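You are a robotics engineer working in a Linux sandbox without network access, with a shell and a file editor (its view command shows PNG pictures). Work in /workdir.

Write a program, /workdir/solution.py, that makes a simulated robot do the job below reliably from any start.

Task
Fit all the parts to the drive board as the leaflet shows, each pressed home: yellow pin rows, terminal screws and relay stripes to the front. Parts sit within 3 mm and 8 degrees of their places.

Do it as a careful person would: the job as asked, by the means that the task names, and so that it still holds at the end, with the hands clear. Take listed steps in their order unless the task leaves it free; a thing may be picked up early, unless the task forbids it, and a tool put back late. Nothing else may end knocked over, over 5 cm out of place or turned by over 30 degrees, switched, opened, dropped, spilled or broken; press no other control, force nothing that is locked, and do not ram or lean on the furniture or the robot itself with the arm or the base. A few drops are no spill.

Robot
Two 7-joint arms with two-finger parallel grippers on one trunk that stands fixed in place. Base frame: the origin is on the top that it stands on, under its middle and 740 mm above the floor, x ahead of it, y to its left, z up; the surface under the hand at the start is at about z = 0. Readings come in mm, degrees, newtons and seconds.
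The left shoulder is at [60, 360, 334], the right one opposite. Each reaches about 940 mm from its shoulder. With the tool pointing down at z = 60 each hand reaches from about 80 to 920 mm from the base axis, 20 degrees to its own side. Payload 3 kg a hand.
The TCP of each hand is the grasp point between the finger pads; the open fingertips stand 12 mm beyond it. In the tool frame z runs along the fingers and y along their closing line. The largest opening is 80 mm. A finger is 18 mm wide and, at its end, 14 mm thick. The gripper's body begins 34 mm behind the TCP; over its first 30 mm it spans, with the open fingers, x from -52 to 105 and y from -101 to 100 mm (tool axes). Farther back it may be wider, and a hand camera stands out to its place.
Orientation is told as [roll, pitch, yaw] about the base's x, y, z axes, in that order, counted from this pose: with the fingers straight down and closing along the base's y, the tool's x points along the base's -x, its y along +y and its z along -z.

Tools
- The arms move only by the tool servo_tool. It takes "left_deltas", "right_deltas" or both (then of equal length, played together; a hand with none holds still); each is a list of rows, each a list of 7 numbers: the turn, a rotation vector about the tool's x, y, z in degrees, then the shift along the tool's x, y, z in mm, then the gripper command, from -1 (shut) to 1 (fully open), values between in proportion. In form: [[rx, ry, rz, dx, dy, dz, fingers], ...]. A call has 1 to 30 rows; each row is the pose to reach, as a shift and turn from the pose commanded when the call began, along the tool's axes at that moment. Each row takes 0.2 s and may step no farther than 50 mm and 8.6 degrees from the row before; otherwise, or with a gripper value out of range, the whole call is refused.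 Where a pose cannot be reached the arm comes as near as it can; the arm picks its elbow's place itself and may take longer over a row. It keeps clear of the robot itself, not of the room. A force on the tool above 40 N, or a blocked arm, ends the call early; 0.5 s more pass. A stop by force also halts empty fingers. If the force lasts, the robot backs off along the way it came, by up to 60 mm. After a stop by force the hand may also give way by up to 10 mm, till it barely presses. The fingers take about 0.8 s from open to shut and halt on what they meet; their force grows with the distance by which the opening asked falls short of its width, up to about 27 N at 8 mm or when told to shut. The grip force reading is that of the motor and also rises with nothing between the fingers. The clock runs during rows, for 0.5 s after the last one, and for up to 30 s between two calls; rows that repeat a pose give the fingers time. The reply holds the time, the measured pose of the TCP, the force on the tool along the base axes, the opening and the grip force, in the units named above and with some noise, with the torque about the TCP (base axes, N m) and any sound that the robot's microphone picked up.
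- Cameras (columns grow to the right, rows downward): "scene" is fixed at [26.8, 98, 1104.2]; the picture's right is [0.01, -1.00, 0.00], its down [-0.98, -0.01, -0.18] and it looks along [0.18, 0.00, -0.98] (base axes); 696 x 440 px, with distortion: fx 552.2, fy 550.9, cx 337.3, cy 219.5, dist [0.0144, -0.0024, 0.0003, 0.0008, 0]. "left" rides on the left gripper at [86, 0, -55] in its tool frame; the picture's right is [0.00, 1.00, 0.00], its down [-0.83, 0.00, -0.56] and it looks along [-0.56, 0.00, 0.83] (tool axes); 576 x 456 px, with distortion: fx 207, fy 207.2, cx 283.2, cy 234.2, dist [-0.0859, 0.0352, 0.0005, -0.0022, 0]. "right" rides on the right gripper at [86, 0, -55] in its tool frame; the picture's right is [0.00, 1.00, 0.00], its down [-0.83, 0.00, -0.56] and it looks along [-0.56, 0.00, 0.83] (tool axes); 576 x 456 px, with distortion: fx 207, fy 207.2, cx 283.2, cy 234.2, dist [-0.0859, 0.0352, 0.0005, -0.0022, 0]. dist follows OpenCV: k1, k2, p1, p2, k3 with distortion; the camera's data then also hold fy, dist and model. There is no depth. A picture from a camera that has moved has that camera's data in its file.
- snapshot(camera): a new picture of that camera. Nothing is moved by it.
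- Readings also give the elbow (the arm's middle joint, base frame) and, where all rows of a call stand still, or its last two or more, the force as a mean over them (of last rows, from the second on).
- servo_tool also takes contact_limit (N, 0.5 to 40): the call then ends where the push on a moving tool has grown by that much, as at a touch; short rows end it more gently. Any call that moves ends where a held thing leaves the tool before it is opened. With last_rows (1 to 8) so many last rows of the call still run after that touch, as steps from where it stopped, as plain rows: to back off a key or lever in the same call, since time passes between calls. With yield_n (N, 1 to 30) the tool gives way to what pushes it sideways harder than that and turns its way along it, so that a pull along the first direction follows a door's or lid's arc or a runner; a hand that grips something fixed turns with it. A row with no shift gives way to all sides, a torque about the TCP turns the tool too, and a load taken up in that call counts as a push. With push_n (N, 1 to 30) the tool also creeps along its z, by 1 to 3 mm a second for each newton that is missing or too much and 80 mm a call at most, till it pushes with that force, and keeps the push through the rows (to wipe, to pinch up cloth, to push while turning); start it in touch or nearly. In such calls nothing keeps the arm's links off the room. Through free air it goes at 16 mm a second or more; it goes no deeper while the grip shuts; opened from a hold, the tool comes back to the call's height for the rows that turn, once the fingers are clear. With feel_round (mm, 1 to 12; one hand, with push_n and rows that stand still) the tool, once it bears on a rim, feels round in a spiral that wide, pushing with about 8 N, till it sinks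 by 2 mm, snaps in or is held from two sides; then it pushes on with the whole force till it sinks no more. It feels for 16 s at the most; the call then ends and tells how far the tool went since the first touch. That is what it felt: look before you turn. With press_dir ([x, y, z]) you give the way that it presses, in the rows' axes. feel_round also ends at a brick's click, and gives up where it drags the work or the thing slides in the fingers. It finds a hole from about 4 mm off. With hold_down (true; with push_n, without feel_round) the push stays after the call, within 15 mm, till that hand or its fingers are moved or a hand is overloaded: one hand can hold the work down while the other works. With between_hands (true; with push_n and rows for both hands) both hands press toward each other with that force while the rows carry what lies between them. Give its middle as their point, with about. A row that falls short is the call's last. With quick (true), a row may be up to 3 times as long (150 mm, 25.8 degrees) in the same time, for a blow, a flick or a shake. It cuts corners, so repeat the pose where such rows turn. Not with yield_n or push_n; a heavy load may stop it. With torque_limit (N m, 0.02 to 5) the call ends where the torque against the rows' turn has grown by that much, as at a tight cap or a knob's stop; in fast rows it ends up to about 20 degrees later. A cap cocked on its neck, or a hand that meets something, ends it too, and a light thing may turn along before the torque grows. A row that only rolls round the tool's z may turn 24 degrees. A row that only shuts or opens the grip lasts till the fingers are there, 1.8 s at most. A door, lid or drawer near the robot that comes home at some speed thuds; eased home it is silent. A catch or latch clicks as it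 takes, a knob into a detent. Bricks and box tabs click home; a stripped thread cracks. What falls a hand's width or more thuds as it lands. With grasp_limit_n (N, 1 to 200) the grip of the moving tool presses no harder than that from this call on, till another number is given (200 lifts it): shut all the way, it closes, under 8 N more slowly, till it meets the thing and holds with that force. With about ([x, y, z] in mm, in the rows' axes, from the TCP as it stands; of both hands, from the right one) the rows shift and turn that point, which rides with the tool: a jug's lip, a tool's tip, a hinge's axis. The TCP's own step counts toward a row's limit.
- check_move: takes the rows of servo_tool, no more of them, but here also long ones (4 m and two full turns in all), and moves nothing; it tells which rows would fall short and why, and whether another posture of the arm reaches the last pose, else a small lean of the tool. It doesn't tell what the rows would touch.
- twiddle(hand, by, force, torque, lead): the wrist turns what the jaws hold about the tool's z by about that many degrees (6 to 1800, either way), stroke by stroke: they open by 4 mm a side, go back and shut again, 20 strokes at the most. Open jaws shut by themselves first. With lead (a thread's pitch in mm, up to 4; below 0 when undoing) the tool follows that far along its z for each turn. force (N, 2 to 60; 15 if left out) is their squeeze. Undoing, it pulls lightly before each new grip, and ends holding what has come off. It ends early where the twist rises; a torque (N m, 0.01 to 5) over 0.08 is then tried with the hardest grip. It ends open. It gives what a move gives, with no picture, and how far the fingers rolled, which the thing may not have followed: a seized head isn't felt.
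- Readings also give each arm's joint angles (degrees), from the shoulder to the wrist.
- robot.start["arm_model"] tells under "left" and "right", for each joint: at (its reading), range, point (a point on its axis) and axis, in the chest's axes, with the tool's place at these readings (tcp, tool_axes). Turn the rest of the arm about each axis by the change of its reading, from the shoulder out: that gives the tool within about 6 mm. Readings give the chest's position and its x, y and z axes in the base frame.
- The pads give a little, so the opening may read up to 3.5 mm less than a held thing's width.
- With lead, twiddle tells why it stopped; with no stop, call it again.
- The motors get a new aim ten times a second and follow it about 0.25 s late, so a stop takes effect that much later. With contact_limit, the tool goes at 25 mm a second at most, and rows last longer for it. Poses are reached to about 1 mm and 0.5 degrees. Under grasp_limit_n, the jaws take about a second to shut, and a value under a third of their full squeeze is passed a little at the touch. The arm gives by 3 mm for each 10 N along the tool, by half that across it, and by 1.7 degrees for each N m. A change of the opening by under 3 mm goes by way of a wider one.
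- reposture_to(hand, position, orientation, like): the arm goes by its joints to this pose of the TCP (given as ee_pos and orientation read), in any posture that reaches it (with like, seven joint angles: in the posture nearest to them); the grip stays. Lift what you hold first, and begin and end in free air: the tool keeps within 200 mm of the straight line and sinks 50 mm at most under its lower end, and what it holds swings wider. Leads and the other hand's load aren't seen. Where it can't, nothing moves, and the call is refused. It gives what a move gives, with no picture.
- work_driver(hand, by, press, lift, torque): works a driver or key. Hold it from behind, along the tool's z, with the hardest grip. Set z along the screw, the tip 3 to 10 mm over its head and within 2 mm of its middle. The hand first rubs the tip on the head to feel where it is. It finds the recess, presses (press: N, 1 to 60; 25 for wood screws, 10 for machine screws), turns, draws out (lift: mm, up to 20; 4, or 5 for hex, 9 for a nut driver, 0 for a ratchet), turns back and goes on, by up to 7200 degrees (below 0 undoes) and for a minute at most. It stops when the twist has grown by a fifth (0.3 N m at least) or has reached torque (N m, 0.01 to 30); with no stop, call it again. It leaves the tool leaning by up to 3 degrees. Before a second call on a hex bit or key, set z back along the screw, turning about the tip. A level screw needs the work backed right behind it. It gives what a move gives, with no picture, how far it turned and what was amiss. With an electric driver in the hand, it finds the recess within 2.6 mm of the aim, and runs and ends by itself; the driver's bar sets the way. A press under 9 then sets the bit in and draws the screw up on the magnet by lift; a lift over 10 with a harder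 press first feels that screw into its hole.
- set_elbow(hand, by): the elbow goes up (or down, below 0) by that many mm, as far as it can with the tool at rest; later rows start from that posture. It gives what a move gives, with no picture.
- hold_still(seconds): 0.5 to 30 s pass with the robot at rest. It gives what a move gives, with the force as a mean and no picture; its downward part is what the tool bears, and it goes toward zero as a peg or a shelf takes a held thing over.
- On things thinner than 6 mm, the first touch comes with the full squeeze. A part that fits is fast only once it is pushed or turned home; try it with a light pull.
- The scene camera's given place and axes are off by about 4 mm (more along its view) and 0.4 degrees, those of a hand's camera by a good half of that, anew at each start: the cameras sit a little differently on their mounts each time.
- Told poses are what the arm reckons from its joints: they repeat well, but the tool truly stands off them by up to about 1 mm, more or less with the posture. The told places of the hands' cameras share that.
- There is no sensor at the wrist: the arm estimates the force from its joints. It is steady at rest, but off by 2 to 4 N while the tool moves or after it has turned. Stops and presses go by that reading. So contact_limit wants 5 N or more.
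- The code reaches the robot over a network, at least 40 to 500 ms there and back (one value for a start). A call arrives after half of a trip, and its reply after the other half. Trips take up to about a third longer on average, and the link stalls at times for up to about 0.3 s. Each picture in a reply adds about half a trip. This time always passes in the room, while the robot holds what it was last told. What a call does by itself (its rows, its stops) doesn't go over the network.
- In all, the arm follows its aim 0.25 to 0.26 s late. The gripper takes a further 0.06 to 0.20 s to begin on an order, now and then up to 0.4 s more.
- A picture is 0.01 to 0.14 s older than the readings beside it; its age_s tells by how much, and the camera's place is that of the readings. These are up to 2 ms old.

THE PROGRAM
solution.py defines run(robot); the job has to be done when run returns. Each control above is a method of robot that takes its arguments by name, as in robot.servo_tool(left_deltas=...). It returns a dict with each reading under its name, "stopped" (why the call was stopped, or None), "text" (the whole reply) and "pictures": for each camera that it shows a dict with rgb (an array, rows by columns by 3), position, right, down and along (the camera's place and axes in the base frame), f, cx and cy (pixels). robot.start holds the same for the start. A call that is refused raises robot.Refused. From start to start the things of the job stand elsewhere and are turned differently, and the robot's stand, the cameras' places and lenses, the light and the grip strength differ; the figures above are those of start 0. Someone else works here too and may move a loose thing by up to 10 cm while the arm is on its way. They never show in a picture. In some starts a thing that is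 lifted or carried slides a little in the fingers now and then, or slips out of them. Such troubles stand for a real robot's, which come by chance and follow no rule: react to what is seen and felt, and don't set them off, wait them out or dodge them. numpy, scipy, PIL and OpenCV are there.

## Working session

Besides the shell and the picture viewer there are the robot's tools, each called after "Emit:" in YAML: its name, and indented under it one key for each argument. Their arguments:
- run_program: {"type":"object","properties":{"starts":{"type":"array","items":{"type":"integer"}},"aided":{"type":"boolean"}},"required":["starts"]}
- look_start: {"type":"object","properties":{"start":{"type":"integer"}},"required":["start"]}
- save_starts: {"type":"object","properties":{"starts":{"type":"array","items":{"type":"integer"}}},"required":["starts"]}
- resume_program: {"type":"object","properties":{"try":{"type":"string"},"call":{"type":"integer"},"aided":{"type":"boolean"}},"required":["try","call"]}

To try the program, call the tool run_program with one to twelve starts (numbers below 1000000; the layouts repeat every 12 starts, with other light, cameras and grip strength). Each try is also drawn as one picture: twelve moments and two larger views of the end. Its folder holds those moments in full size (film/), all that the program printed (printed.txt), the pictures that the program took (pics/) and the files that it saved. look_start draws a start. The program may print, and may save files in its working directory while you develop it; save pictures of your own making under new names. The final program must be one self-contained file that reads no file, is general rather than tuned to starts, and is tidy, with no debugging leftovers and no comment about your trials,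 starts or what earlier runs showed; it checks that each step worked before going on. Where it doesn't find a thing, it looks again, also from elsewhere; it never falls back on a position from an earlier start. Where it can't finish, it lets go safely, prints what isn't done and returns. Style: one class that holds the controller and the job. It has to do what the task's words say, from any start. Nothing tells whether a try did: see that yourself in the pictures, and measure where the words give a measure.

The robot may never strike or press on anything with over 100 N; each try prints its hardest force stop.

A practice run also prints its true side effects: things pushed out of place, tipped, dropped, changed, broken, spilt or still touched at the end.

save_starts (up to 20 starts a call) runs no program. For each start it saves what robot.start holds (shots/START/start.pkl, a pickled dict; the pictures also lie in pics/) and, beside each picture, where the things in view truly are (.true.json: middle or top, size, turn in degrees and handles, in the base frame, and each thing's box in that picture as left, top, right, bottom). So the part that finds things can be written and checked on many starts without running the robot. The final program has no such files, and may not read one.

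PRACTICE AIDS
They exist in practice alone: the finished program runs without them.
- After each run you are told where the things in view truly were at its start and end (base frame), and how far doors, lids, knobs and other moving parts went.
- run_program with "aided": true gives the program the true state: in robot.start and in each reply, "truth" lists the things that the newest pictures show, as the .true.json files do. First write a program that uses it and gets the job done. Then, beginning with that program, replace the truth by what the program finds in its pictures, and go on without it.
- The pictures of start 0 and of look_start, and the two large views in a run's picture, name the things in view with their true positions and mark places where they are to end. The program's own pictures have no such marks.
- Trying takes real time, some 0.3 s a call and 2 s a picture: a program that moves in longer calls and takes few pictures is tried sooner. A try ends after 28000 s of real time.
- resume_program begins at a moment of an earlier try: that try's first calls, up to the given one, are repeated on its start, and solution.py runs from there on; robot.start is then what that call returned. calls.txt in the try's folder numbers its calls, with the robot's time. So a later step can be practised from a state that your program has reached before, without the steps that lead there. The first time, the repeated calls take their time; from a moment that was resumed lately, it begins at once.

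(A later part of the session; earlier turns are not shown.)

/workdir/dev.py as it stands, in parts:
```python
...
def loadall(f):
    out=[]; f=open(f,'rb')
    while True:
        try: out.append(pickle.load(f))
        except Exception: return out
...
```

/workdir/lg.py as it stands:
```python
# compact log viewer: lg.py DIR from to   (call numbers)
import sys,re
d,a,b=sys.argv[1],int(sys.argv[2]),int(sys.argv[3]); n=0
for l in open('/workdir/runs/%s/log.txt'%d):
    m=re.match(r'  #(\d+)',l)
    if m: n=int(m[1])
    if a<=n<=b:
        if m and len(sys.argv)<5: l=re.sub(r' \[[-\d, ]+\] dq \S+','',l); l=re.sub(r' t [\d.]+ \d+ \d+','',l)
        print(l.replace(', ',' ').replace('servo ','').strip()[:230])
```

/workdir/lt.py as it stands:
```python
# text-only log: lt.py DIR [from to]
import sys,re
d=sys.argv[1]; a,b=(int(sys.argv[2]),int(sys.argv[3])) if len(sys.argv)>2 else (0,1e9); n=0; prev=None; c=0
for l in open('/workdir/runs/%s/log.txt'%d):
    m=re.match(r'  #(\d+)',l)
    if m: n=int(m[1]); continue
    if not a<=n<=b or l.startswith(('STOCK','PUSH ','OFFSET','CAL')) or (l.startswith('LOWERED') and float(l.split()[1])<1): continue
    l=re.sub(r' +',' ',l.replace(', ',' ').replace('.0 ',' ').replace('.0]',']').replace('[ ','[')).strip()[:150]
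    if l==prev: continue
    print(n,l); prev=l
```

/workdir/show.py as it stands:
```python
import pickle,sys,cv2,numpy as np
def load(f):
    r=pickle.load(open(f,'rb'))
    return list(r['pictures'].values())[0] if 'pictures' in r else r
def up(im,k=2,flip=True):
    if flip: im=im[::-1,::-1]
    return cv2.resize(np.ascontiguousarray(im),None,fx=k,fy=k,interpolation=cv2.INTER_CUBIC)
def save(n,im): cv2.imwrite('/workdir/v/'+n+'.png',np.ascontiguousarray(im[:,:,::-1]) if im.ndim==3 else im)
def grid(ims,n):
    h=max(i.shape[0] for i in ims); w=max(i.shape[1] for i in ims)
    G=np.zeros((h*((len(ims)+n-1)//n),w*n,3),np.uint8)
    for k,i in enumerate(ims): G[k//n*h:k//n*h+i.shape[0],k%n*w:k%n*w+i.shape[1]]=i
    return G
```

```bash
cd /workdir; cat src/e_vision.py
```

```text
# ---------------------------------------------------------------- telling colours apart

HUE_BINS, LIGHT_BINS = 72, 12
HUE_STEP, LIGHT_STEP, DARK = .02, .28, 30.


def hue_of(rgb):
    red, green, blue = np.moveaxis(np.asarray(rgb, np.float32), -1, 0)
    light = red + green + blue + DARK
    return (red - green) / light, ((red + green) / 2 - blue) / light, np.log(light / DARK)


def colour_bins(rgb):
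    a, b, light = hue_of(rgb)
    index = (a / HUE_STEP + HUE_BINS / 2, b / HUE_STEP + HUE_BINS / 2, light / LIGHT_STEP)
    return np.ravel_multi_index([i.astype(int) for i in index], (HUE_BINS, HUE_BINS, LIGHT_BINS), mode='clip')


def colour_shares(rgb):
    """The share that every colour bin has of some pixels."""
    counts = np.bincount(colour_bins(rgb), minlength=HUE_BINS ** 2 * LIGHT_BINS).astype(np.float32)
    return ndimage.gaussian_filter(counts.reshape(HUE_BINS, HUE_BINS, LIGHT_BINS), (1, 1, .8)).ravel() / (len(rgb) + 1)


@functools.cache
def colour_chances():
    """For each of the parts' colours, the chance of every colour bin, in any light and with any sheen."""
    luck = np.random.default_rng(0).normal(size=(50000, 6))
    light = .35 * np.exp(.6 * luck[:, :1] + .04 * luck[:, 1:4])
    sheen = 22 * np.exp(luck[:, 4:5] + (.12 + .3 * luck[:, 5:]) * (1, 0, -.4))
    return np.array([colour_shares(np.minimum((rgb + sheen) * light, 255)) for rgb in COLOURS.values()])


def colour_evidence(rgb, surroundings):
    """For each of the parts' colours, how much likelier every pixel is that colour than its surroundings."""
    bins, rare = colour_bins(rgb), 3e-5
    return np.clip(np.log((colour_chances()[:, bins] + rare) / (colour_shares(surroundings)[bins] + 2 * rare)), -2, 2)


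# ---------------------------------------------------------------- finding a part's pose

COARSE, FINE = (3., 2.2, 2.2, 1.5), (1.3,) * 3 + (.7,) * 4  # the blur, in pixels, of each round of aligning


def cast(patch, pose, low, high, depth):
    """Draws boxes of a frame into the patch's depths; returns the number of the face at each pixel, or -1."""
    to_boxes = (inverse(pose) @ patch.pose).astype(np.float32)
    corners = carry(inverse(to_boxes), (low + high)[:, None] / 2 + CORNERS * (high - low)[:, None] / 2)
    pixels = corners[..., :2] / np.maximum(corners[..., 2:], 1e-3) * patch.focal + patch.half
    frames = np.clip(np.c_[pixels.min(1), pixels.max(1) + 1], 0, len(depth)).astype(int)
    inverted = 1 / (np.tensordot(to_boxes[:3, :3], patch.rays, 1) + np.float32(1e-9))
    low, high = ((bound - to_boxes[:3, 3]).astype(np.float32)[..., None, None] for bound in (low, high))
    faces = np.full(depth.shape, -1)
    for index, (x0, y0, x1, y1) in enumerate(frames):
        if x0 < x1 and y0 < y1:
            a, b = low[index] * inverted[:, y0:y1, x0:x1], high[index] * inverted[:, y0:y1, x0:x1]
            enters = np.minimum(a, b)
            enter = enters.max(0)
            hit = (enter < np.minimum(np.maximum(a, b).min(0), depth[y0:y1, x0:x1])) & (enter > 0)
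            np.copyto(depth[y0:y1, x0:x1], enter, where=hit)
            np.copyto(faces[y0:y1, x0:x1], 3 * index + np.where(enters[2] == enter, 2, enters[1] == enter), where=hit)
    return faces


def patch_of(view, middle, radius, others, step=.42):
    """What a view shows round a point, as if the camera were aimed at it, with the depth of known boxes."""
    along = middle - view.pose[:3, 3]
    distance, half = np.linalg.norm(along), int(radius / step)
    right = unit(np.cross(view.pose[:3, :3] @ (.3, 1, 0), along))
    patch = Record(pose=view.pose.copy(), half=half, step=step, focal=distance / step)
    patch.pose[:3, :3] = np.column_stack([right, np.cross(unit(along), right), unit(along)])
    rows, columns = (np.indices((2 * half + 1,) * 2) - half) / patch.focal
    patch.rays = np.array([columns, rows, np.ones_like(rows)], np.float32)
    pixels = project(view, carry(patch.pose, np.moveaxis(patch.rays, 0, -1)))
    patch.rgb = cv2.remap(view.rgb, pixels.astype(np.float32), None, cv2.INTER_CUBIC, borderMode=cv2.BORDER_REPLICATE)
    patch.valid = in_sight(view, pixels)
    patch.tone = np.sqrt(patch.rgb + np.float32(12))
    patch.softness = max(.5, .7 / np.linalg.norm(pixels[half, half] - pixels[half, half + 1]))
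    wide = project(view, carry(patch.pose, np.moveaxis(patch.rays[:, ::2, ::2], 0, -1) * (1.5, 1.5, 1)))
    ring = (np.hypot(rows, columns)[::2, ::2] * patch.focal > .55 * half) & in_sight(view, wide)
    patch.evidence = colour_evidence(blurred(patch.rgb, .7), sample(view.rgb, wide)[ring]) * patch.valid
    patch.depth = np.full(rows.shape, 1e4, np.float32)
    patch.regions = np.zeros(rows.shape, int)
    for pose, size in zip(*others):
        faces = cast(patch, pose, -size[None], size[None], patch.depth)
        patch.regions[faces >= 0] = faces[faces >= 0] + patch.regions.max() + 1
    patch.regions = np.unique(patch.regions, return_inverse=True)[1].reshape(rows.shape)
    return patch


def blurred(image, spread):
    return cv2.GaussianBlur(image, None, spread)


def spots_seen(model, rotations, middles, patch):
    """For many poses of a part: the pixel of each of its spots, the area that it shows, and whether it is unhidden."""
    axes, away = patch.pose[:3, :3].astype(np.float32), (middles - patch.pose[:3, 3]).astype(np.float32)
    local = (axes.T @ rotations) @ (model.spots - model.middle).T + (away @ axes)[..., None]
    scale = np.float32(patch.focal) / local[:, 2]
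    column, row = (np.clip(local[:, i] * scale + (patch.half + .5), 0, 2 * patch.half).astype(int) for i in (0, 1))
    pixel = row * len(patch.depth) + column
    sight = (np.einsum('nij,ni->nj', rotations, away) @ SIGHTS.T).argmin(1)
    return pixel, model.shown[sight], local[:, 2] < patch.depth.take(pixel) + 2


def colour_scores(model, rotations, middles, patches, maps):
    """For many poses of a part, the evidence of its colours where it would be seen."""
    scores = 0.
    for patch, evidence in zip(patches, maps):
        pixel, area, unhidden = spots_seen(model, rotations, middles, patch)
        scores = scores + dot(area, np.where(unhidden, evidence.take(model.spot_colours * patch.depth.size + pixel), -.7))
    return scores / len(patches)


def allowed_sinking(model, uprightness, ground):
    """How far a part may stand in ground of some height: pads and sockets take its stem."""
    return model.stem * (uprightness > .9) * (ground > 10) * (np.abs(ground - BOARD_HEIGHT) > 5)


def misplacement(model, pose, others):
    """How far a part would float or be sunk, beyond the doubt of a fit."""
    gap, body_gap = (tool_gap(pose[None], boxes, others)[0] for boxes in (model.blocks, model.body))
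    may_sink = allowed_sinking(model, pose[2, 2], ground_under(carry(pose, model.middle), others))
    return max(gap - 2, -(body_gap if may_sink else gap) - 2, 0)


def likely_poses(model, patches, middle, others, random, count, resting):
    """The poses near a point that best explain the colours seen, among those that rest level or among all."""
    rotations = np.array([(turn(Z, yaw) @ leaning(up, Z))[:3, :3] for up in model.rests for yaw in range(0, 360, 20)]
                         if resting else Rotation.random(250, random).as_matrix(), np.float32)
    middles, hull = np.tile(middle, (len(rotations), 1)), (model.corners.reshape(-1, 3) - model.middle).T
    for stage, (reach, swing, kept) in enumerate(((2, 10, 100), (1.2, 7, 40), (.8, 4, 24), (.4, 2.5, count))):
        maps = [np.array([blurred(layer, reach / patch.step * .6) for layer in patch.evidence]) for patch in patches]
        if stage == 0:
            spots = middle + random.uniform(-8, 8, (600, 3))
            scores = colour_scores(model, rotations[random.integers(len(rotations), size=600)], spots, patches, maps)
            middles[:] = np.median(spots[np.argsort(-scores)[:12]], 0)
        tries = max(4, 500 // len(rotations))
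        for _ in range(4):
            steps = random.normal(size=(len(rotations), tries, 6)) * random.uniform(.3, 1, (len(rotations), tries, 1))
            steps[:, 0] = steps[..., :2 * resting] = 0
            turns = Rotation.from_rotvec(steps.reshape(-1, 6)[:, :3] * swing, degrees=True).as_matrix()
            rotations = turns.astype(np.float32) @ rotations.repeat(tries, 0)
            middles = (middles[:, None] + steps[..., 3:] * reach).reshape(-1, 3)
            ground = np.maximum(ground_under(middles, others), 0) if resting else -20
            floor = ground - 1.5 - allowed_sinking(model, rotations[:, 2, 2], ground)
            middles[:, 2] = np.maximum(middles[:, 2], floor - (rotations[:, 2] @ hull).min(1))
            scores = colour_scores(model, rotations, middles, patches, maps)
            best = scores.reshape(-1, tries).argmax(1) + np.arange(0, len(scores), tries)
            rotations, middles, scores = rotations[best], middles[best], scores[best]
        order = np.argsort(-scores)
        alike = np.einsum('aij,bij->ab', rotations[order], rotations[order]) > 1 + 2 * np.cos(np.radians(20))
        order = order[~np.tril(alike, -1).any(1)][:kept]
        rotations, middles = rotations[order], middles[order]
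    return rotations, middles


def standing_poses(model, patches, middle, others, count):
    """The upright poses near a point in which the part's light and dark spots best match those seen."""
    places = plane(shift(middle), 12, 12, 1.7).reshape(-1, 3) * (1, 1, 0)
    grounds = np.unique(np.maximum(ground_under(places + middle * Z, others), 0).round())
    heights = np.unique([grounds, grounds - allowed_sinking(model, 1, grounds)]) + model.middle[2]
    middles = (places + heights[:, None, None] * Z).reshape(-1, 3)
    own, lights = hue_of(list(COLOURS.values()))[2][model.spot_colours], [hue_of(patch.rgb)[2] for patch in patches]
    found = []
    for yaw in range(0, 360, 15):
        rotations, scores = np.tile(np.float32(turn(Z, yaw)[:3, :3]), (len(middles), 1, 1)), 0.
        for patch, light in zip(patches, lights):
            pixel, area, _ = spots_seen(model, rotations, middles, patch)
            a, b = (values - (dot(area, values) / area.sum(1))[:, None]
                    for values in (own, blurred(light, .8 / patch.step).take(pixel)))
            scores = scores + dot(area, a * b) / np.sqrt(dot(area, a * a) * dot(area, b * b + .01) + 1)
        found.append((-scores.max(), yaw, rotations[0], middles[scores.argmax()]))
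    return [np.array(column) for column in zip(*sorted(found)[:count])][2:]


def first_guesses(model, patches, middle, others, random, count):
    """Poses to begin a fit from, each with whether it rests level. A black part is also told by its print."""
    found = [(likely_poses(model, patches, middle, others, random, count, True), True),
             (likely_poses(model, patches, middle, others, random, round(.4 * count), False), False)]
    if model.name.startswith('black'):
        found.append((standing_poses(model, patches, middle, others, round(.3 * count)), True))
    for (rotations, middles), resting in found:
        for rotation, place in zip(rotations, middles):
            pose = shift(place - rotation @ model.middle)
            pose[:3, :3] = rotation
            yield pose, resting


def painted(tone, valid, regions):
    """A patch as it would look with these regions, each in the smoothly changing tone that it shows."""
    cell, count = 5, regions.max() + 1
    rims = cv2.morphologyEx(regions.astype(np.uint8), cv2.MORPH_GRADIENT, np.ones((3, 3), np.uint8)) > 0
    cells = np.arange(len(regions)) // cell
    size = cells[-1] + 1
    slots = ((cells[:, None] * size + cells) * count + regions).ravel()
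    weights = (np.where(rims, .15, 1.) * valid + 1e-4).ravel()
    sums = [np.bincount(slots, weights * layer, size * size * count) for layer in (1, *tone.reshape(len(slots), -1).T)]
    sums = [blurred(layer.reshape(size, size, count).astype(np.float32), 1.3).ravel()[slots] for layer in sums]
    return (np.stack(sums[1:], -1) / sums[0][:, None]).reshape(tone.shape)


def drawn(model, pose, patch):
    """The part's colour at each pixel (or -1), the depths, and the patch's regions with the part in it."""
    depth = patch.depth + np.float32(1.5)
    faces = cast(patch, pose, model.low, model.high, depth)
    kinds = np.unique(model.colours, return_inverse=True)[1]
    regions = np.where(faces < 0, patch.regions, patch.regions.max() + 1 + 3 * kinds[faces // 3] + faces % 3)
    return np.where(faces < 0, -1, model.colours[faces // 3]), depth, regions


def aligned(model, pose, patches, spreads, doubt, axes=np.eye(4)):
    """Moves a pose till the part's edges lie on those seen. The doubt holds it back, round and along some axes."""
    moved, hold = np.zeros(6), np.diag(1 / np.square(doubt))
    for spread in spreads:
        curvature, slope = hold.copy(), -hold @ moved
        pivot = shift(carry(pose, model.middle) - axes[:3, 3]) @ axes
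        for patch in patches:
            colours, depth, regions = drawn(model, pose, patch)
            tone = np.dstack([patch.tone, .5 * patch.evidence[model.colours[0]]])
            guess = painted(tone, patch.valid, regions)
            np.maximum(guess[..., 3], .5, out=guess[..., 3], where=colours == model.colours[0])
            np.minimum(guess[..., 3], 0, out=guess[..., 3], where=colours < 0)
            guess = blurred(guess, np.hypot(spread, patch.softness))
            window = np.ones((2 * int(spread + patch.softness + .8) + 1,) * 2, np.uint8)
            nearest = cv2.erode(np.where(colours < 0, np.float32(1e5), depth), window)
            used = (nearest < cv2.erode(patch.depth, window) + 1.5) & patch.valid
            if used.sum() < 50:
                continue
            miss = (blurred(tone, spread) - guess)[used]
            across, down = (cv2.Sobel(guess, -1, *way, scale=1 / 8)[used] for way in ((1, 0), (0, 1)))
            rays, distance = patch.rays[:, used].T, nearest[used][:, None]
            to_pivot = inverse(pivot) @ patch.pose
            pull = np.stack([-across, -down, across * rays[:, :1] + down * rays[:, 1:2]], -1)
            pull = (pull * (patch.focal / distance)[..., None]) @ to_pivot[:3, :3].T
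            arms = np.radians(carry(to_pivot, rays * distance))[:, None]
            rates = np.concatenate([np.cross(arms, pull), pull], -1)
            squares = dot(miss, miss)
            weights = 1 / (squares + 4 * np.median(squares) + .5 * (dot(across, across) + dot(down, down)) + .01)
            weighted = (rates * weights[:, None, None] / 30).reshape(-1, 6).T
            curvature += weighted @ rates.reshape(-1, 6)
            slope += weighted @ miss.ravel() * 1.6
        step = np.linalg.solve(curvature, slope)
        step /= max(1, np.abs(step / (5, 5, 5, 1, 1, 1)).max())
        moved += step
        pose = pivot @ nudge(step) @ inverse(pivot) @ pose
    return pose


def judged(model, pose, patches):
    """How well a pose explains the patches, by edges and by colours."""
    edges = colour = area = 0.
    for patch in patches:
        colours, _, regions = drawn(model, pose, patch)
        seen = blurred(patch.tone, .7)
        misses = [seen - blurred(painted(patch.tone, patch.valid, split), np.hypot(.7, patch.softness))
                  for split in (patch.regions, regions)]
        without, with_part = (np.log(dot(miss, miss) + .3) for miss in misses)
        edges += (without - with_part)[patch.valid].sum()
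        shown = (colours >= 0) & patch.valid
        colour += np.take_along_axis(patch.evidence, colours[None], 0)[0][shown].sum()
        area += shown.sum()
    return Record(model=model, pose=pose, middle=carry(pose, model.middle), edges=edges / (area + 50),
                  colour=colour / (area + 50), score=(edges + colour) * patches[0].step ** 2 / len(patches))


def glimpsed(model, views, middle, others, random):
    """A rough fit of a part that lies somewhere near a point, with its merit."""
    patches = [patch_of(view, middle, model.radius + 12, others, .9) for view in views]
    poses = [aligned(model, pose, patches, (1.5, 1.5, 1, .7), (.01 if resting else 10,) * 2 + (30, 10, 10, 10))
             for pose, resting in first_guesses(model, patches, middle, others, random, 2)]
    fits = [judged(model, pose, patches) for pose in poses]
    for fit in fits:
        fit.score /= 1 + (misplacement(model, fit.pose, others) / 6) ** 2
    best = max(fits, key=lambda fit: fit.score)
    best.merit = best.score / model.area * np.clip(.3 + best.colour / 4, .1, .5)
    return best


def turned_by(model, a, b):
    """The angle between two poses of a part, less a half turn where that makes no difference."""
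    return min(difference(a, b @ twin)[1] for twin in model.twins)


def fitted(model, views, middle, others, random, expected=()):
    """The best fit of a part that lies near a point, with the share of its score that a rival pose gets.

    Poses that rest level or are expected are favoured; those that float or sink are not.
    """
    patches = [patch_of(view, middle, model.radius + 8, others) for view in views]

    def fit_from(pose, resting, spreads):
        pose = aligned(model, pose, patches, spreads, (.01 if resting else 30,) * 2 + (30, 10, 10, 10))
        fit = judged(model, pose, patches)
        fit.amiss = misplacement(model, pose, others)
        fit.resting = bool(resting and carry(pose, model.corners)[..., 2].min() < ground_under(fit.middle, others) + 2)
        foreseen = any(np.less(difference(pose, other), (3, 15)).all() for other in expected)
        fit.score += abs(fit.score) * (.12 * fit.resting + .15 * foreseen - .05 * fit.amiss)
        return fit

    fits = [fit_from(*guess, COARSE) for guess in first_guesses(model, patches, middle, others, random, 10)]
    fits += [fit_from(pose, pose[2, 2] > .999, FINE) for pose in expected]
    fits.sort(key=lambda fit: -fit.score)
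    fits = [fit_from(fit.pose, fit.resting, FINE) for fit in fits[:3]]
    best = max(fits, key=lambda fit: fit.score)
    fits += [fit_from(best.pose @ about(model.middle, turn(Z, 180)), best.resting, FINE), fit_from(best.pose, False, FINE)]
    best = max(fits, key=lambda fit: fit.score)
    rivals = [fit.score for fit in fits if turned_by(model, fit.pose, best.pose) > 35]
    best.rival = max(rivals, default=0) / max(best.score, 1)
    return best
```

```bash
cd /workdir; cat src/b_camera.py | sed -n 1,83p; python3 lt.py 025_start150 915 960 | cut -c1-190 | head -20
```

```text
# ---------------------------------------------------------------- cameras

def camera_pose(picture):
    """The pose of a picture's camera as it is told."""
    pose = shift(np.array(picture['position'], float))
    u, _, vt = np.linalg.svd(np.column_stack([picture[axis] for axis in ('right', 'down', 'along')]))
    pose[:3, :3] = u @ vt
    return pose


def lens_of(picture):
    """The camera's lens, with the ray through each pixel."""
    height, width = picture['rgb'].shape[:2]
    focal = np.array([picture['f'], picture.get('fy', picture['f'])], float)
    middle = np.array([picture['cx'], picture['cy']], float)
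    lens = Record(focal=focal, middle=middle, size=np.array([width, height]),
                  bend=np.array(picture.get('dist', np.zeros(5)), float))
    seen = (np.stack(np.meshgrid(np.arange(width), np.arange(height)), -1) - middle) / focal
    flat = seen.copy()
    for _ in range(8):
        flat += seen - bent(lens, flat)
    lens.rays = np.dstack([flat, np.ones((height, width))]).astype(np.float32)
    lens.field = np.abs(flat).max((0, 1))
    return lens


def bent(lens, flat):
    k1, k2, p1, p2, k3 = lens.bend
    x, y = flat[..., 0], flat[..., 1]
    r2 = x * x + y * y
    radial = 1 + r2 * (k1 + r2 * (k2 + r2 * k3))
    return np.stack([x * radial + 2 * p1 * x * y + p2 * (r2 + 2 * x * x),
                     y * radial + p1 * (r2 + 2 * y * y) + 2 * p2 * x * y], -1)


def project(view, points):
    """The pixels of points of the base frame; what is out of view lands beyond the picture's rim."""
    local = (np.asarray(points, float) - view.pose[:3, 3]) @ view.pose[:3, :3]
    flat = local[..., :2] / np.maximum(local[..., 2:], 1e-3)
    flat = np.clip(flat, -1.5 * view.lens.field, 1.5 * view.lens.field)
    return bent(view.lens, flat) * view.lens.focal + view.lens.middle


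def inside(view, pixels, rim=0):
    return ((pixels >= rim) & (pixels <= view.lens.size - 1 - rim)).all(-1)


def sample(image, pixels):
    """The image's values at a 2-D array of pixels; zero beyond its rim."""
    return cv2.remap(image, pixels.astype(np.float32), None, cv2.INTER_LINEAR)


def in_sight(view, pixels):
    """Whether the pixels show the room, rather than the camera's own hand."""
    return sample(view.clear, pixels) > 0


def clear_of_hand(lens, opening):
    """The part of a hand camera's picture that its own hand leaves clear."""
    camera = Record(pose=CAMERA, lens=lens)
    clear = np.ones(lens.rays.shape[:2], np.uint8)
    rays = lens.rays @ CAMERA[:3, :3].T
    clear[rays[..., 2] < -.42 * rays[..., 0]] = 0
    for pose, half in zip(*finger_boxes(opening)):
        outline = project(camera, carry(pose, CORNERS * (half + 3.5))).astype(np.int32)
        cv2.fillConvexPoly(clear, cv2.convexHull(outline), 0)
    return clear


def nearest_views(views, point, hiding):
    """The nearest few of the views that show a point."""
    eyes = np.array([view.pose[:3, 3] for view in views])
    distances, spots = np.linalg.norm(eyes - point, axis=1), plane(shift(point), 12, 12, 12)
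    open_ = ray_reach(eyes, unit(point - eyes), hiding) > distances - 12
    return [views[k] for k in np.argsort(distances) if open_[k] and in_sight(views[k], project(views[k], spots)).all()][:4]


def plane(pose, half_width, half_height, step):
    """A grid of points about the pose's origin in its x-y plane, with y upward."""
    across, up = (np.arange(-int(half / step), int(half / step) + 1) * step for half in (half_width, half_height))
    return pose[:3, 3] + across[:, None] * pose[:3, 0] - up[:, None, None] * pose[:3, 1]
915 FIT green terminal plug e1.1 c0.5 r0.51 a0 rest [372.9 384.7 31.8] [-90.2 0. ] TRUE [374 385 32] -91 0
915 FILLED green terminal plug
915 FILL green terminal plug -4 54
929 FIT green terminal plug e1.7 c1.6 r0.69 a0 rest [87.8 223.9 9.9] [122.7 0. ] TRUE [87 225 10] 123 0
929 PLAN right y c9 w0.9 width 12.7 G [-2.2 -0.4 17.9] [-30 0.5 s46]>[-30 0.4 s19] @[232 88 14] t0
935 AGAIN d [0.4 0. -0.2] r [-0.1 0. -0.2] e1.7 c1.1 [88. 223.5 9.9] [122.9 0. ] TRUE [87 225 10] 123 0
940 AGAIN held d [1.1 0. 1.5] r [-0. -1.4 0. ] e0.4 c-1.1 [232.1 87.3 52.9] [113.8 1.5] TRUE [269 24 22] -28 92
942 LOWERED 28.1
949 FIT green terminal plug e3.3 c0.5 r1.00 a4 [261.1 41.7 32.1] [171.7 105. ] TRUE [271 23 21] -29 90
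953 Traceback (most recent call last):
953 File "solution.py" line 2434 in run
953 try: JOB.work()
953 ~~~~~~~~^^
953 File "solution.py" line 2321 in work
953 empty = [socket for socket in empty if not (self.fill(socket) or self.fill(socket))]
953 ~~~~~~~~~^^^^^^^^
953 File "solution.py" line 2392 in method
953 r = inner(self *a **kw)
953 File "solution.py" line 2295 in fill
953 if self.advance(thing socket):
```

```bash
cd /workdir; python3 lt.py 025_start147 555 640 | cut -c1-190; python3 - <<'E'
from dev import *
T=loadall('/workdir/runs/025_start147/tape.pk'); last=None
for n,name,kw,r in T:
    if isinstance(r,dict) and r.get('truth'):
        for t in r['truth']:
            if t['name']=='red blade fuse':
                k=(t['centre'],t['yaw'],t['tilt'])
                if k!=last: print(n,k)
                last=k
    if isinstance(r,dict) and r.get('heard') and n>560: print(n,r['heard'])
E
```

```text
559 FIT blue blade fuse e1.8 c1.7 r0.00 a0 rest [306.2 49.8 33.5] [-89.9 0. ] TRUE [306 50 33] -90 0
559 FILLED blue blade fuse
559 FILL red blade fuse 90 18
565 FIT red blade fuse e2.2 c1.3 r0.00 a0 rest [319.8 -31.2 2. ] [22.4 86.3] TRUE [319 -31 2] -157 87
565 NUDGE DRAG red blade fuse [319.8 -31.2 2. ] right [365.8 -22.4 2. ] tw-32 t-21
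581 FIT red blade fuse e2.2 c1.6 r0.00 a0 rest [363.9 -23.4 2.3] [-4.9 86.3] TRUE [363 -23 2] 175 87
587 FIT black relay e1.1 c1.4 r0.74 a0 rest [392. 11.9 23.3] [-32.7 0. ] TRUE [392 12 24] -32 0
587 PLAN right x c17.7 w2.3 width 18.5 G [-0. -11.4 14.4] [-4 0.4 s9]>[-4 0.2 s37] @[277 -72 16] t86
591 AGAIN d [-0. 0.2 0. ] r [0. 0. 0.1] e1.6 c1.5 [363.8 -23.4 2.3] [-5. 86.3] TRUE [363 -23 2] 175 87
597 AGAIN held d [0.3 0. 0.4] r [-0. 1.3 0. ] e1.3 c0.9 [272.5 -79.2 45.9] [148.4 87.3] TRUE [272 -79 46] -32 87
606 FIT red blade fuse e1.7 c1.8 r0.00 a0 rest [272.4 -79.5 17.2] [148.1 86.3] TRUE [272 -79 17] -32 87
606 PLAN left x c10.1 w2.9 width 18.5 G [-0. -12. 18.5] [41 1.2 s56]>[-45 1.4 s115] SOCKET
612 AGAIN d [0.2 -0.3 0.1] r [0.1 -0. -0.1] e1.7 c-0.7 [272.3 -79.2 17.2] [148.2 86.3] TRUE [272 -79 17] -32 87
615 LOWERED 1.5
622 AGAIN held d [0.2 0.1 0.3] r [-0. 1.8 0. ] e1.4 c1.2 [339.8 49. 61.7] [-90. 1.5] TRUE [340 50 63] 90 1
632 PUSHED 7.6 snap
0 ([319.0, -31.0, 2.0], -157.0, 87)
571 ([319.0, -31.0, 3.0], -157.0, 90)
572 ([364.0, -23.0, 3.0], 175.0, 90)
573 ([363.0, -23.0, 2.0], 175.0, 87)
595 ([364.0, -23.0, 2.0], 175.0, 87)
596 ([364.0, -23.0, 32.0], 175.0, 87)
597 ([272.0, -79.0, 46.0], -32.0, 87)
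599 ([272.0, -79.0, 17.0], -32.0, 87)
616 ([273.0, -80.0, 17.0], -31.0, 87)
617 ([273.0, -79.0, 46.0], -31.0, 87)
618 ([280.0, -67.0, 73.0], -32.0, 87)
619 ([368.0, -141.0, 177.0], -76.0, 77)
620 ([393.0, -56.0, 143.0], -177.0, 59)
621 ([340.0, 50.0, 103.0], 90.0, 1)
622 ([340.0, 50.0, 63.0], 90.0, 1)
624 ([338.0, 49.0, 44.0], 90.0, 1)
625 ([338.0, 50.0, 41.0], 90.0, 1)
626 ([338.0, 50.0, 40.0], 90.0, 1)
627 ([338.0, 50.0, 39.0], 90.0, 1)
628 ([338.0, 50.0, 37.0], 90.0, 1)
630 ([338.0, 50.0, 34.0], 90.0, 1)
630 snap
633 ([338.0, 50.0, 34.0], 90.0, 0)
673 snap
706 snap
755 snap
851 snap
883 snap
909 ([339.0, 60.0, 38.0], 62.0, 64)
910 ([342.0, 61.0, 37.0], 46.0, 63)
910 pop
915 snap
```

```bash
cd /workdir; python3 lg.py 025_start147 890 934 | cut -c1-170 | grep -v "^#89[0-7]"; echo; python3 lg.py 025_start150 934 953 | cut -c1-250 | head -22
```

```text
FIT black relay e1.1 c1.6 r0.69 a0 rest [372.1  96.9  40. ] [-89.8   0. ] TRUE [372.0 98.0 40.0] -90.0 1
FILLED black relay
FILL black relay 42 8
#898 l 1 [312.2 -128.7 105.4] [12.7 -36.6 -140.1] F [-0.3 1.0 -2.3] w 0.0 24.4
#899 repos l 0 [397.2 -206.7 165.0] [3.9 -36.8 -85.8] F [-0.5 1.3 -1.3] w 0.0 24.5
#900 repos l 0 [396.9 -301.3 412.1] [-45.8 -54.0 -11.0] F [-1.5 1.6 -2.4] w 0.0 24.3
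#901 repos l 0 [394.2 -182.5 106.1] [-6.9 -26.5 -30.5] F [-1.3 0.4 -0.8] w 0.0 24.8
#902 l 2 [393.7 -183.0 67.2] [-7.0 -26.5 -30.5] F [-2.2 -0.4 -0.9] w 0.0 24.7
FIT black relay e1.6 c1.7 r0.83 a0 rest [ 376.4 -122.9   22.3] [90.9  0. ] TRUE [376.0 -122.0 23.0] 90.0 0
PLAN left x c2.6 w0.7 width 15.2 G [-0.  -0.  26.1] [-0 0.0 s11]>[0 0.0 s25] SOCKET
#904 l 10 [376.6 -122.5 62.0] [-0.1 0.2 1.0] F [-2.3 -0.2 -0.4] w 26.0 0.1
AGAIN  d [ 0.4 -0.1  0. ] r [-0.   0.   1.3] e1.1 c1.1 [ 375.9 -122.9   22.3] [89.6  0. ] TRUE [376.0 -122.0 23.0] 90.0 0
#906 l 11 [376.4 -123.3 30.8] [-0.1 0.1 0.9] F [1.3 -0.1 0.3] w 26.0 0.0
LOWERED -0.4
#907 l 1 [376.3 -123.3 30.9] [-0.1 0.2 0.9] F [1.4 -0.1 0.3] w 15.1 33.8
#908 l 5 [376.8 -123.2 61.5] [-0.1 0.1 0.9] F [0.1 0.7 -0.5] w 14.5 33.9
#909 l 28 [333.2 63.0 86.3] [0.4 -0.7 -104.8] F [0.2 -5.3 10.7] w 14.5 33.6
#910 l 14 [328.2 97.2 79.7] [0.1 0.1 -180.0] F [3.3 -1.4 -0.7] w 14.5 34.3  {'heard': 'pop'}
AGAIN held d [ 2.6 -0.2  3.6] r [-0.1  4.3 -0. ] e-0.1 c0.6 [330.7  97.3  67.6] [-90.    4.1] TRUE [328.0 98.0 56.0] -90.0 0
OFFSET [0. 0. 0.] 0
#912 l 3 [327.5 96.8 74.3] [0.0 -2.0 -179.9] F [-1.5 0.6 0.4] w 14.5 34.0 stopped in row 3 (left hand): the force on the tool changed by as much as was asked; the command
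#913 l 4 [329.1 96.3 73.9] [0.1 -3.9 179.7] F [-2.3 3.5 28.8] w 14.5 34.0
PUSH 13 0
#914 l 6 [329.9 95.8 73.4] [0.3 -3.7 179.7] F [1.8 3.3 33.7] w 14.5 34.5
#915 l 6 [330.5 97.1 64.6] [0.3 -3.7 179.7] F [6.5 1.4 15.3] w 14.5 34.6  {'heard': 'snap'}
#916 l 28 [330.4 97.4 64.5] [-0.1 -4.0 179.7] F [3.1 0.5 -1.9] w 14.5 33.6 stopped in row 18 (left hand): the force on the tool changed by as much as was asked; the comma
#917 l 1 [330.3 97.6 64.6] [0.2 -4.2 179.8] F [6.0 -1.6 -2.6] w 14.5 34.3
PUSHED 9.4 snap
#918 l 1 [330.4 97.7 64.6] [0.2 -4.2 179.8] F [-0.9 0.1 0.0] w 22.5 0.0
#919 l 4 [328.1 97.5 94.5] [0.1 -4.8 179.8] F [0.5 0.0 -2.1] w 22.5 0.0
#920 l 7 [265.5 108.2 104.7] [-9.9 -29.4 153.3] F [-0.7 0.8 -2.9] w 0.0 23.7
#921 l 1 [267.2 107.9 104.7] [-9.9 -29.5 153.4] F [-1.2 1.0 -2.3] w 0.0 23.6
#923 l 7 [281.4 146.5 102.1] [18.4 -36.5 167.1] F [-1.1 -0.5 -2.0] w 0.0 23.6
#925 l 2 [280.6 146.8 131.7] [18.1 -36.5 167.1] F [-0.5 1.4 -1.9] w 0.0 23.4
#926 repos l 0 [386.4 91.2 182.4] [-12.6 -13.0 -126.4] F [-1.5 -0.4 -1.9] w 0.0 23.8
#927 repos l 0 [349.7 56.8 134.6] [-1.0 -3.7 -112.1] F [-1.3 0.6 -0.8] w 0.0 23.5
#928 repos l 0 [286.2 25.7 116.7] [10.6 -10.3 -99.7] F [0.3 0.6 -1.3] w 0.0 23.2
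#929 l 2 [286.6 25.3 77.1] [10.6 -10.2 -99.7] F [-1.7 0.2 0.6] w 0.0 23.6
FIT black relay e1.3 c0.6 r0.45 a0 rest [329.4  97.3  40.6] [-90.5   0. ] TRUE [329.0 98.0 41.0] -90.0 3
FILLED black relay
#931 l 2 [286.6 25.6 117.4] [10.7 -10.4 -99.7] F [-0.7 -0.4 -0.5] w 0.0 24.0
#932 repos l 0 [477.9 53.8 259.1] [6.2 -7.8 -65.3] F [-2.3 -0.4 -0.3] w 0.0 23.7
#933 repos l 0 [563.5 200.4 461.6] [2.5 -4.6 -31.8] F [-1.5 -1.1 -0.4] w 0.0 23.4
#934 repos l 0 [478.5 360.0 663.2] [0.2 -0.3 -0.1] F [-2.0 -0.5 -1.4] w 0.0 23.9

#934 repos r 0 [88.3 222.1 107.5] [0.1 -30.0 122.5] F [0.7 0.6 -0.8] w 24.0 0.0
#935 r 2 [89.0 222.8 48.2] [0.2 -30.0 122.5] F [0.9 0.3 -2.0] w 24.0 0.1
AGAIN  d [ 0.4  0.  -0.2] r [-0.1  0.  -0.2] e1.7 c1.1 [ 88.  223.5   9.9] [122.9   0. ] TRUE [87.0 225.0 10.0] 123.0 0
#937 r 11 [88.7 223.0 18.1] [0.2 -30.0 122.5] F [-0.1 0.7 -0.6] w 24.0 0.0
LOWERED 0.1
#938 r 1 [88.7 223.0 18.1] [0.2 -30.0 122.5] F [-0.2 0.8 -0.5] w 11.7 37.7
#939 r 6 [88.6 222.7 48.3] [0.2 -30.0 122.4] F [-0.1 -0.7 -1.3] w 11.7 37.5
#940 r 13 [232.2 86.0 62.9] [-0.1 -30.1 113.7] F [-0.8 0.1 0.2] w 12.1 0.0
AGAIN held d [1.1 0.  1.5] r [-0.  -1.4  0. ] e0.4 c-1.1 [232.1  87.3  52.9] [113.8   1.5] TRUE [269.0 24.0 22.0] -28.0 92
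#942 r 10 [232.2 86.2 62.9] [-0.1 -30.1 113.8] F [0.6 0.9 -1.0] w 0.0 29.5 stopped in row 1 (right hand): the held thing left the tool; the commanded pose is now the measured one
LOWERED 28.1
#943 r 1 [232.2 86.2 62.8] [-0.1 -30.1 113.8] F [0.7 1.1 -0.8] w 24.0 0.0
#944 r 4 [232.1 85.8 93.1] [-0.2 -30.0 113.8] F [0.2 0.8 -0.1] w 24.0 0.0
#945 r 3 [251.3 156.2 102.1] [0.0 -30.0 113.8] F [-0.5 1.1 -0.9] w 0.0 29.7
#947 r 6 [210.3 152.8 116.5] [16.5 -25.8 77.3] F [0.7 -0.1 -1.0] w 0.0 29.3
#949 r 28 [166.4 55.7 75.6] [8.8 -18.6 -112.0] F [-0.2 0.8 0.1] w 0.0 29.2
FIT green terminal plug e3.3 c0.5 r1.00 a4  [261.1  41.7  32.1] [171.7 105. ] TRUE [271.0 23.0 21.0] -29.0 90
#951 r 16 [186.5 18.9 84.9] [-7.9 -30.3 161.2] F [0.0 1.2 -2.1] w 0.0 29.4
#953 r 7 [263.0 101.8 103.7] [-14.5 -38.1 130.0] F [-0.7 1.8 -0.1] w 0.0 29.8
Traceback (most recent call last):
File "solution.py" line 2434 in run
try: JOB.work()
```

```bash
cd /workdir; cat > tk.py <<'E'
# truth track: tk.py DIR name from to
from dev import *
T=loadall('/workdir/runs/%s/tape.pk'%sys.argv[1]); last={}
for n,name,kw,r in T:
    if isinstance(r,dict) and r.get('truth'):
        now={(tuple(t['centre']),t['yaw'],t['tilt']) for t in r['truth'] if sys.argv[2] in t['name']}
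        if int(sys.argv[3])<=n<=int(sys.argv[4]):
            for k in now-set(last): print(n,[int(x) for x in k[0]],int(k[1]),k[2],end='; ')
        last={**last,**dict.fromkeys(now)} 
print()
E
python3 tk.py 025_start147 relay 900 920; python3 tk.py 025_start146 driver 410 1480; python3 lt.py 025_start146 410 700 | cut -c1-170; python3 lt.py 025_start146 1300 1480 | cut -c1-170 | grep -v AGAIN
```

```text
907 [376, -123, 23] 92 0; 908 [377, -123, 38] 91 0; 909 [333, 63, 62] -15 1; 910 [328, 98, 56] -90 0; 912 [326, 97, 50] -90 3; 913 [327, 97, 50] -90 4; 914 [328, 96, 50] -90 4; 915 [329, 98, 41] -90 3; 
423 [422, 474, 11] -37 1; 424 [421, 473, 41] -37 1; 425 [405, 416, 84] -44 7; 427 [449, 304, 104] -47 14; 428 [450, 198, 141] -48 26; 429 [342, 93, 137] -65 24; 430 [228, 99, 91] -81 22; 431 [274, 168, 31] -158 108; 471 [337, 522, 11] 10 0; 472 [337, 522, 41] 10 0; 473 [337, 475, 79] 10 0; 476 [379, 438, 76] -10 9; 477 [420, 393, 87] -31 16; 479 [453, 344, 109] -54 20; 480 [476, 293, 142] -78 22; 481 [436, 123, 262] -164 30; 482 [400, 196, 187] 148 19; 483 [359, 291, 126] 99 13; 484 [328, 392, 86] 50 0; 485 [329, 392, 56] 50 0; 487 [329, 392, 26] 50 0; 488 [329, 392, 25] 50 0; 525 [328, 392, 25] 50 1; 526 [328, 393, 55] 50 1; 527 [328, 184, 78] -89 1; 528 [327, 185, 65] -89 1; 529 [328, 184, 65] -89 1; 530 [328, 185, 46] -89 1; 531 [328, 184, 44] -90 1; 532 [328, 184, 41] -90 1; 533 [328, 184, 40] -90 1; 534 [328, 184, 39] -90 1; 535 [328, 184, 38] -90 1; 536 [328, 184, 36] -90 1; 537 [328, 184, 35] -90 1; 1439 [274, 169, 31] -153 107; 1440 [273, 169, 61] -153 107; 1441 [328, 392, 59] -81 29; 1443 [328, 392, 29] -81 29; 1444 [329, 383, 25] -81 0; 1455 [330, 383, 25] -81 0; 1456 [329, 383, 55] -81 0; 1457 [328, 144, 65] -89 0; 1459 [328, 144, 45] -89 0; 1460 [328, 144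, 43] -90 0; 1461 [328, 144, 41] -90 0; 1462 [328, 144, 40] -90 0; 1463 [328, 145, 39] -90 0; 1464 [328, 144, 38] -90 0; 1466 [328, 144, 35] -90 0; 1469 [328, 144, 35] -90 1; 
415 FIT red driver module e1.2 c0.6 r0.27 a0 rest [420.1 473.5 11.5] [-36.3 0. ] TRUE [421 474 11] -36 0
415 PLAN left x c11.3 w2.1 width 9 G [-2. -6.5 28.9] [20 0.8 s50]>[20 0.2 s66] @[368 392 14] t0
420 AGAIN d [-0.2 -0.3 -0.1] r [0.1 -0. -0.3] e1 c0.5 [419.7 473.5 11.5] [-36. 0.] TRUE [421 474 11] -36 0
431 SETBACK the left arm stopped: stopped (left hand): the held thing left the tool; the commanded pose is now the measured one
456 FIT red driver module e1.3 c0.5 r0.33 a0 rest [336.4 522. 10.7] [9.5 0. ] TRUE [336 522 11] 9 0
456 PLAN left x c11.8 w2 width 9 G [-2. -11.2 23.4] [-25 0.8 s78]>[-25 0.4 s48] @[328 392 14] t0
467 AGAIN d [-1.1 1. 0.5] r [-0.1 0. -0.1] e0.9 c0.4 [335.3 523.1 10.7] [9.6 0. ] TRUE [336 522 11] 9 0
485 AGAIN held d [-0.2 -0. -0.3] r [-0. 0.9 0. ] e0.8 c0.2 [328.4 391.7 55.9] [49. 1.2] TRUE [329 392 56] 50 0
498 FIT red driver module e0.6 c0.6 r0.18 a0 rest [328.3 391.6 25.3] [50. 0.] TRUE [329 392 25] 50 0
498 PLAN right y c3.6 w1.8 width 9 G [5. 0. 24.3] [-0 0 s25]>[-0 0.1 s16] SOCKET
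498 SETBACK the right arm finds no way there
507 FIT red driver module e0.8 c0.8 r0.20 a0 rest [328.8 392.1 24.8] [49.5 0. ] TRUE [329 392 25] 50 0
507 PLAN right y c3.6 w1.8 width 9 G [5. 0. 24.3] [0 0 s20]>[0 0.1 s12] SOCKET
507 SETBACK the right arm finds no way there
516 FIT red driver module e0.8 c0.8 r0.19 a0 rest [328.8 392.3 24.8] [49.2 0. ] TRUE [329 392 25] 50 0
516 PLAN right y c3.7 w1.8 width 9 G [3.8 0. 25.2] [5 0 s21]>[5 0.1 s13] SOCKET
521 AGAIN d [-0. 0. -0.] r [0. -0. -0.3] e0.5 c0.3 [328.8 392.2 24.8] [49.5 0. ] TRUE [329 392 25] 50 0
528 AGAIN held d [0.2 -0.2 0.2] r [0. 0.5 -0. ] e0.6 c0.5 [326.8 184.4 64.4] [-89.8 0.4] TRUE [328 184 65] -89 1
538 PUSHED 8.9 snap
548 FIT red driver module e1.2 c0.9 r0.25 a0 rest [327.6 184.3 34.5] [-89.2 0. ] TRUE [328 184 35] -90 1
548 FILLED red driver module
548 FILL red driver module -4 8
558 SETBACK no camera can get a view
619 SETBACK no red driver module is to be seen
619 UNFILLED red driver module
619 FILL red driver module -4 8
631 SETBACK no camera can get a view
687 SETBACK no red driver module is to be seen
687 UNFILLED red driver module
687 FILL yellow blade fuse 90 -46
696 FIT yellow blade fuse e1.7 c1.6 r0.00 a0 rest [285.4 -13.8 2. ] [-139.9 86.3] TRUE [287 -14 2] 40 87
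696 NUDGE DRAG yellow blade fuse [285.4 -13.8 2. ] right [280.5 -20.4 2. ] tw-46 t10
1314 PUSHED 9.8 snap
1321 FIT green terminal plug e1 c1.1 r0.56 a0 rest [372.5 144.3 32.1] [-91. 0.] TRUE [374 144 32] -91 1
1321 FILLED green terminal plug
1321 FILL black relay 42 52
1331 FIT black relay e1 c0.9 r0.72 a0 rest [397.6 -24.7 11.5] [1. 90.] TRUE [398 -25 12] 1 90
1331 PLAN left x c9.9 w0.9 width 15.2 G [-0. -8.6 32.3] [-15 0.4 s10]>[60 1.9 s37] @[268 -95 17] t15
1348 FIT black relay e1.7 c1.3 r0.76 a0 rest [268.3 -95.1 31.8] [106.9 0. ] TRUE [269 -95 33] 108 0
1348 PLAN left x c2.6 w0.7 width 15.2 G [-0. -0. 26.1] [0 0 s12]>[0 0 s8] SOCKET
1368 PUSHED 12 snap
1375 FIT black relay e1.3 c1.3 r0.58 a0 rest [371.5 98. 40.5] [-91.1 0. ] TRUE [372 98 40] -90 1
1375 FILLED black relay
1375 FILL black relay 42 8
1387 FIT black relay e1.7 c1.5 r0.84 a0 rest [382.7 -131.2 21.7] [88.9 0. ] TRUE [382 -132 23] 89 0
1387 PLAN left x c2.7 w0.7 width 15.2 G [-0. -0. 26.1] [-0 0 s11]>[-0 0 s26] SOCKET
1409 PUSHED 11.6 snap
1420 FIT black relay e0.8 c0.7 r0.44 a0 rest [326.7 98.1 40.1] [-91. 0.] TRUE [328 98 40] -90 1
1420 FILLED black relay
1420 FILL red driver module -4 8
1430 FIT red driver module e1.7 c0.8 r0.76 a0 rest [273.5 168.8 31. ] [-157.6 107.8] TRUE [274 168 31] -158 108
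1430 PLAN right y c14.4 w2.8 width 15.2 G [19.6 0. 3.4] [-28 1.1 s39]>[50 1.5 s22] @[329 387 19] t30
1450 FIT red driver module e1 c0.9 r0.28 a0 rest [329.4 383.5 24.8] [-81.9 0. ] TRUE [329 383 25] -81 0
1450 PLAN right y c3.5 w1.8 width 9 G [5. 0. 24.3] [-0 0 s18]>[0 0.1 s12] SOCKET
1468 PUSHED 8.1 snap
1475 FIT red driver module e1.3 c0.6 r0.15 a0 rest [327.4 144.3 34.9] [-89.4 0. ] TRUE [328 144 35] -90 1
1475 FILLED red driver module
```

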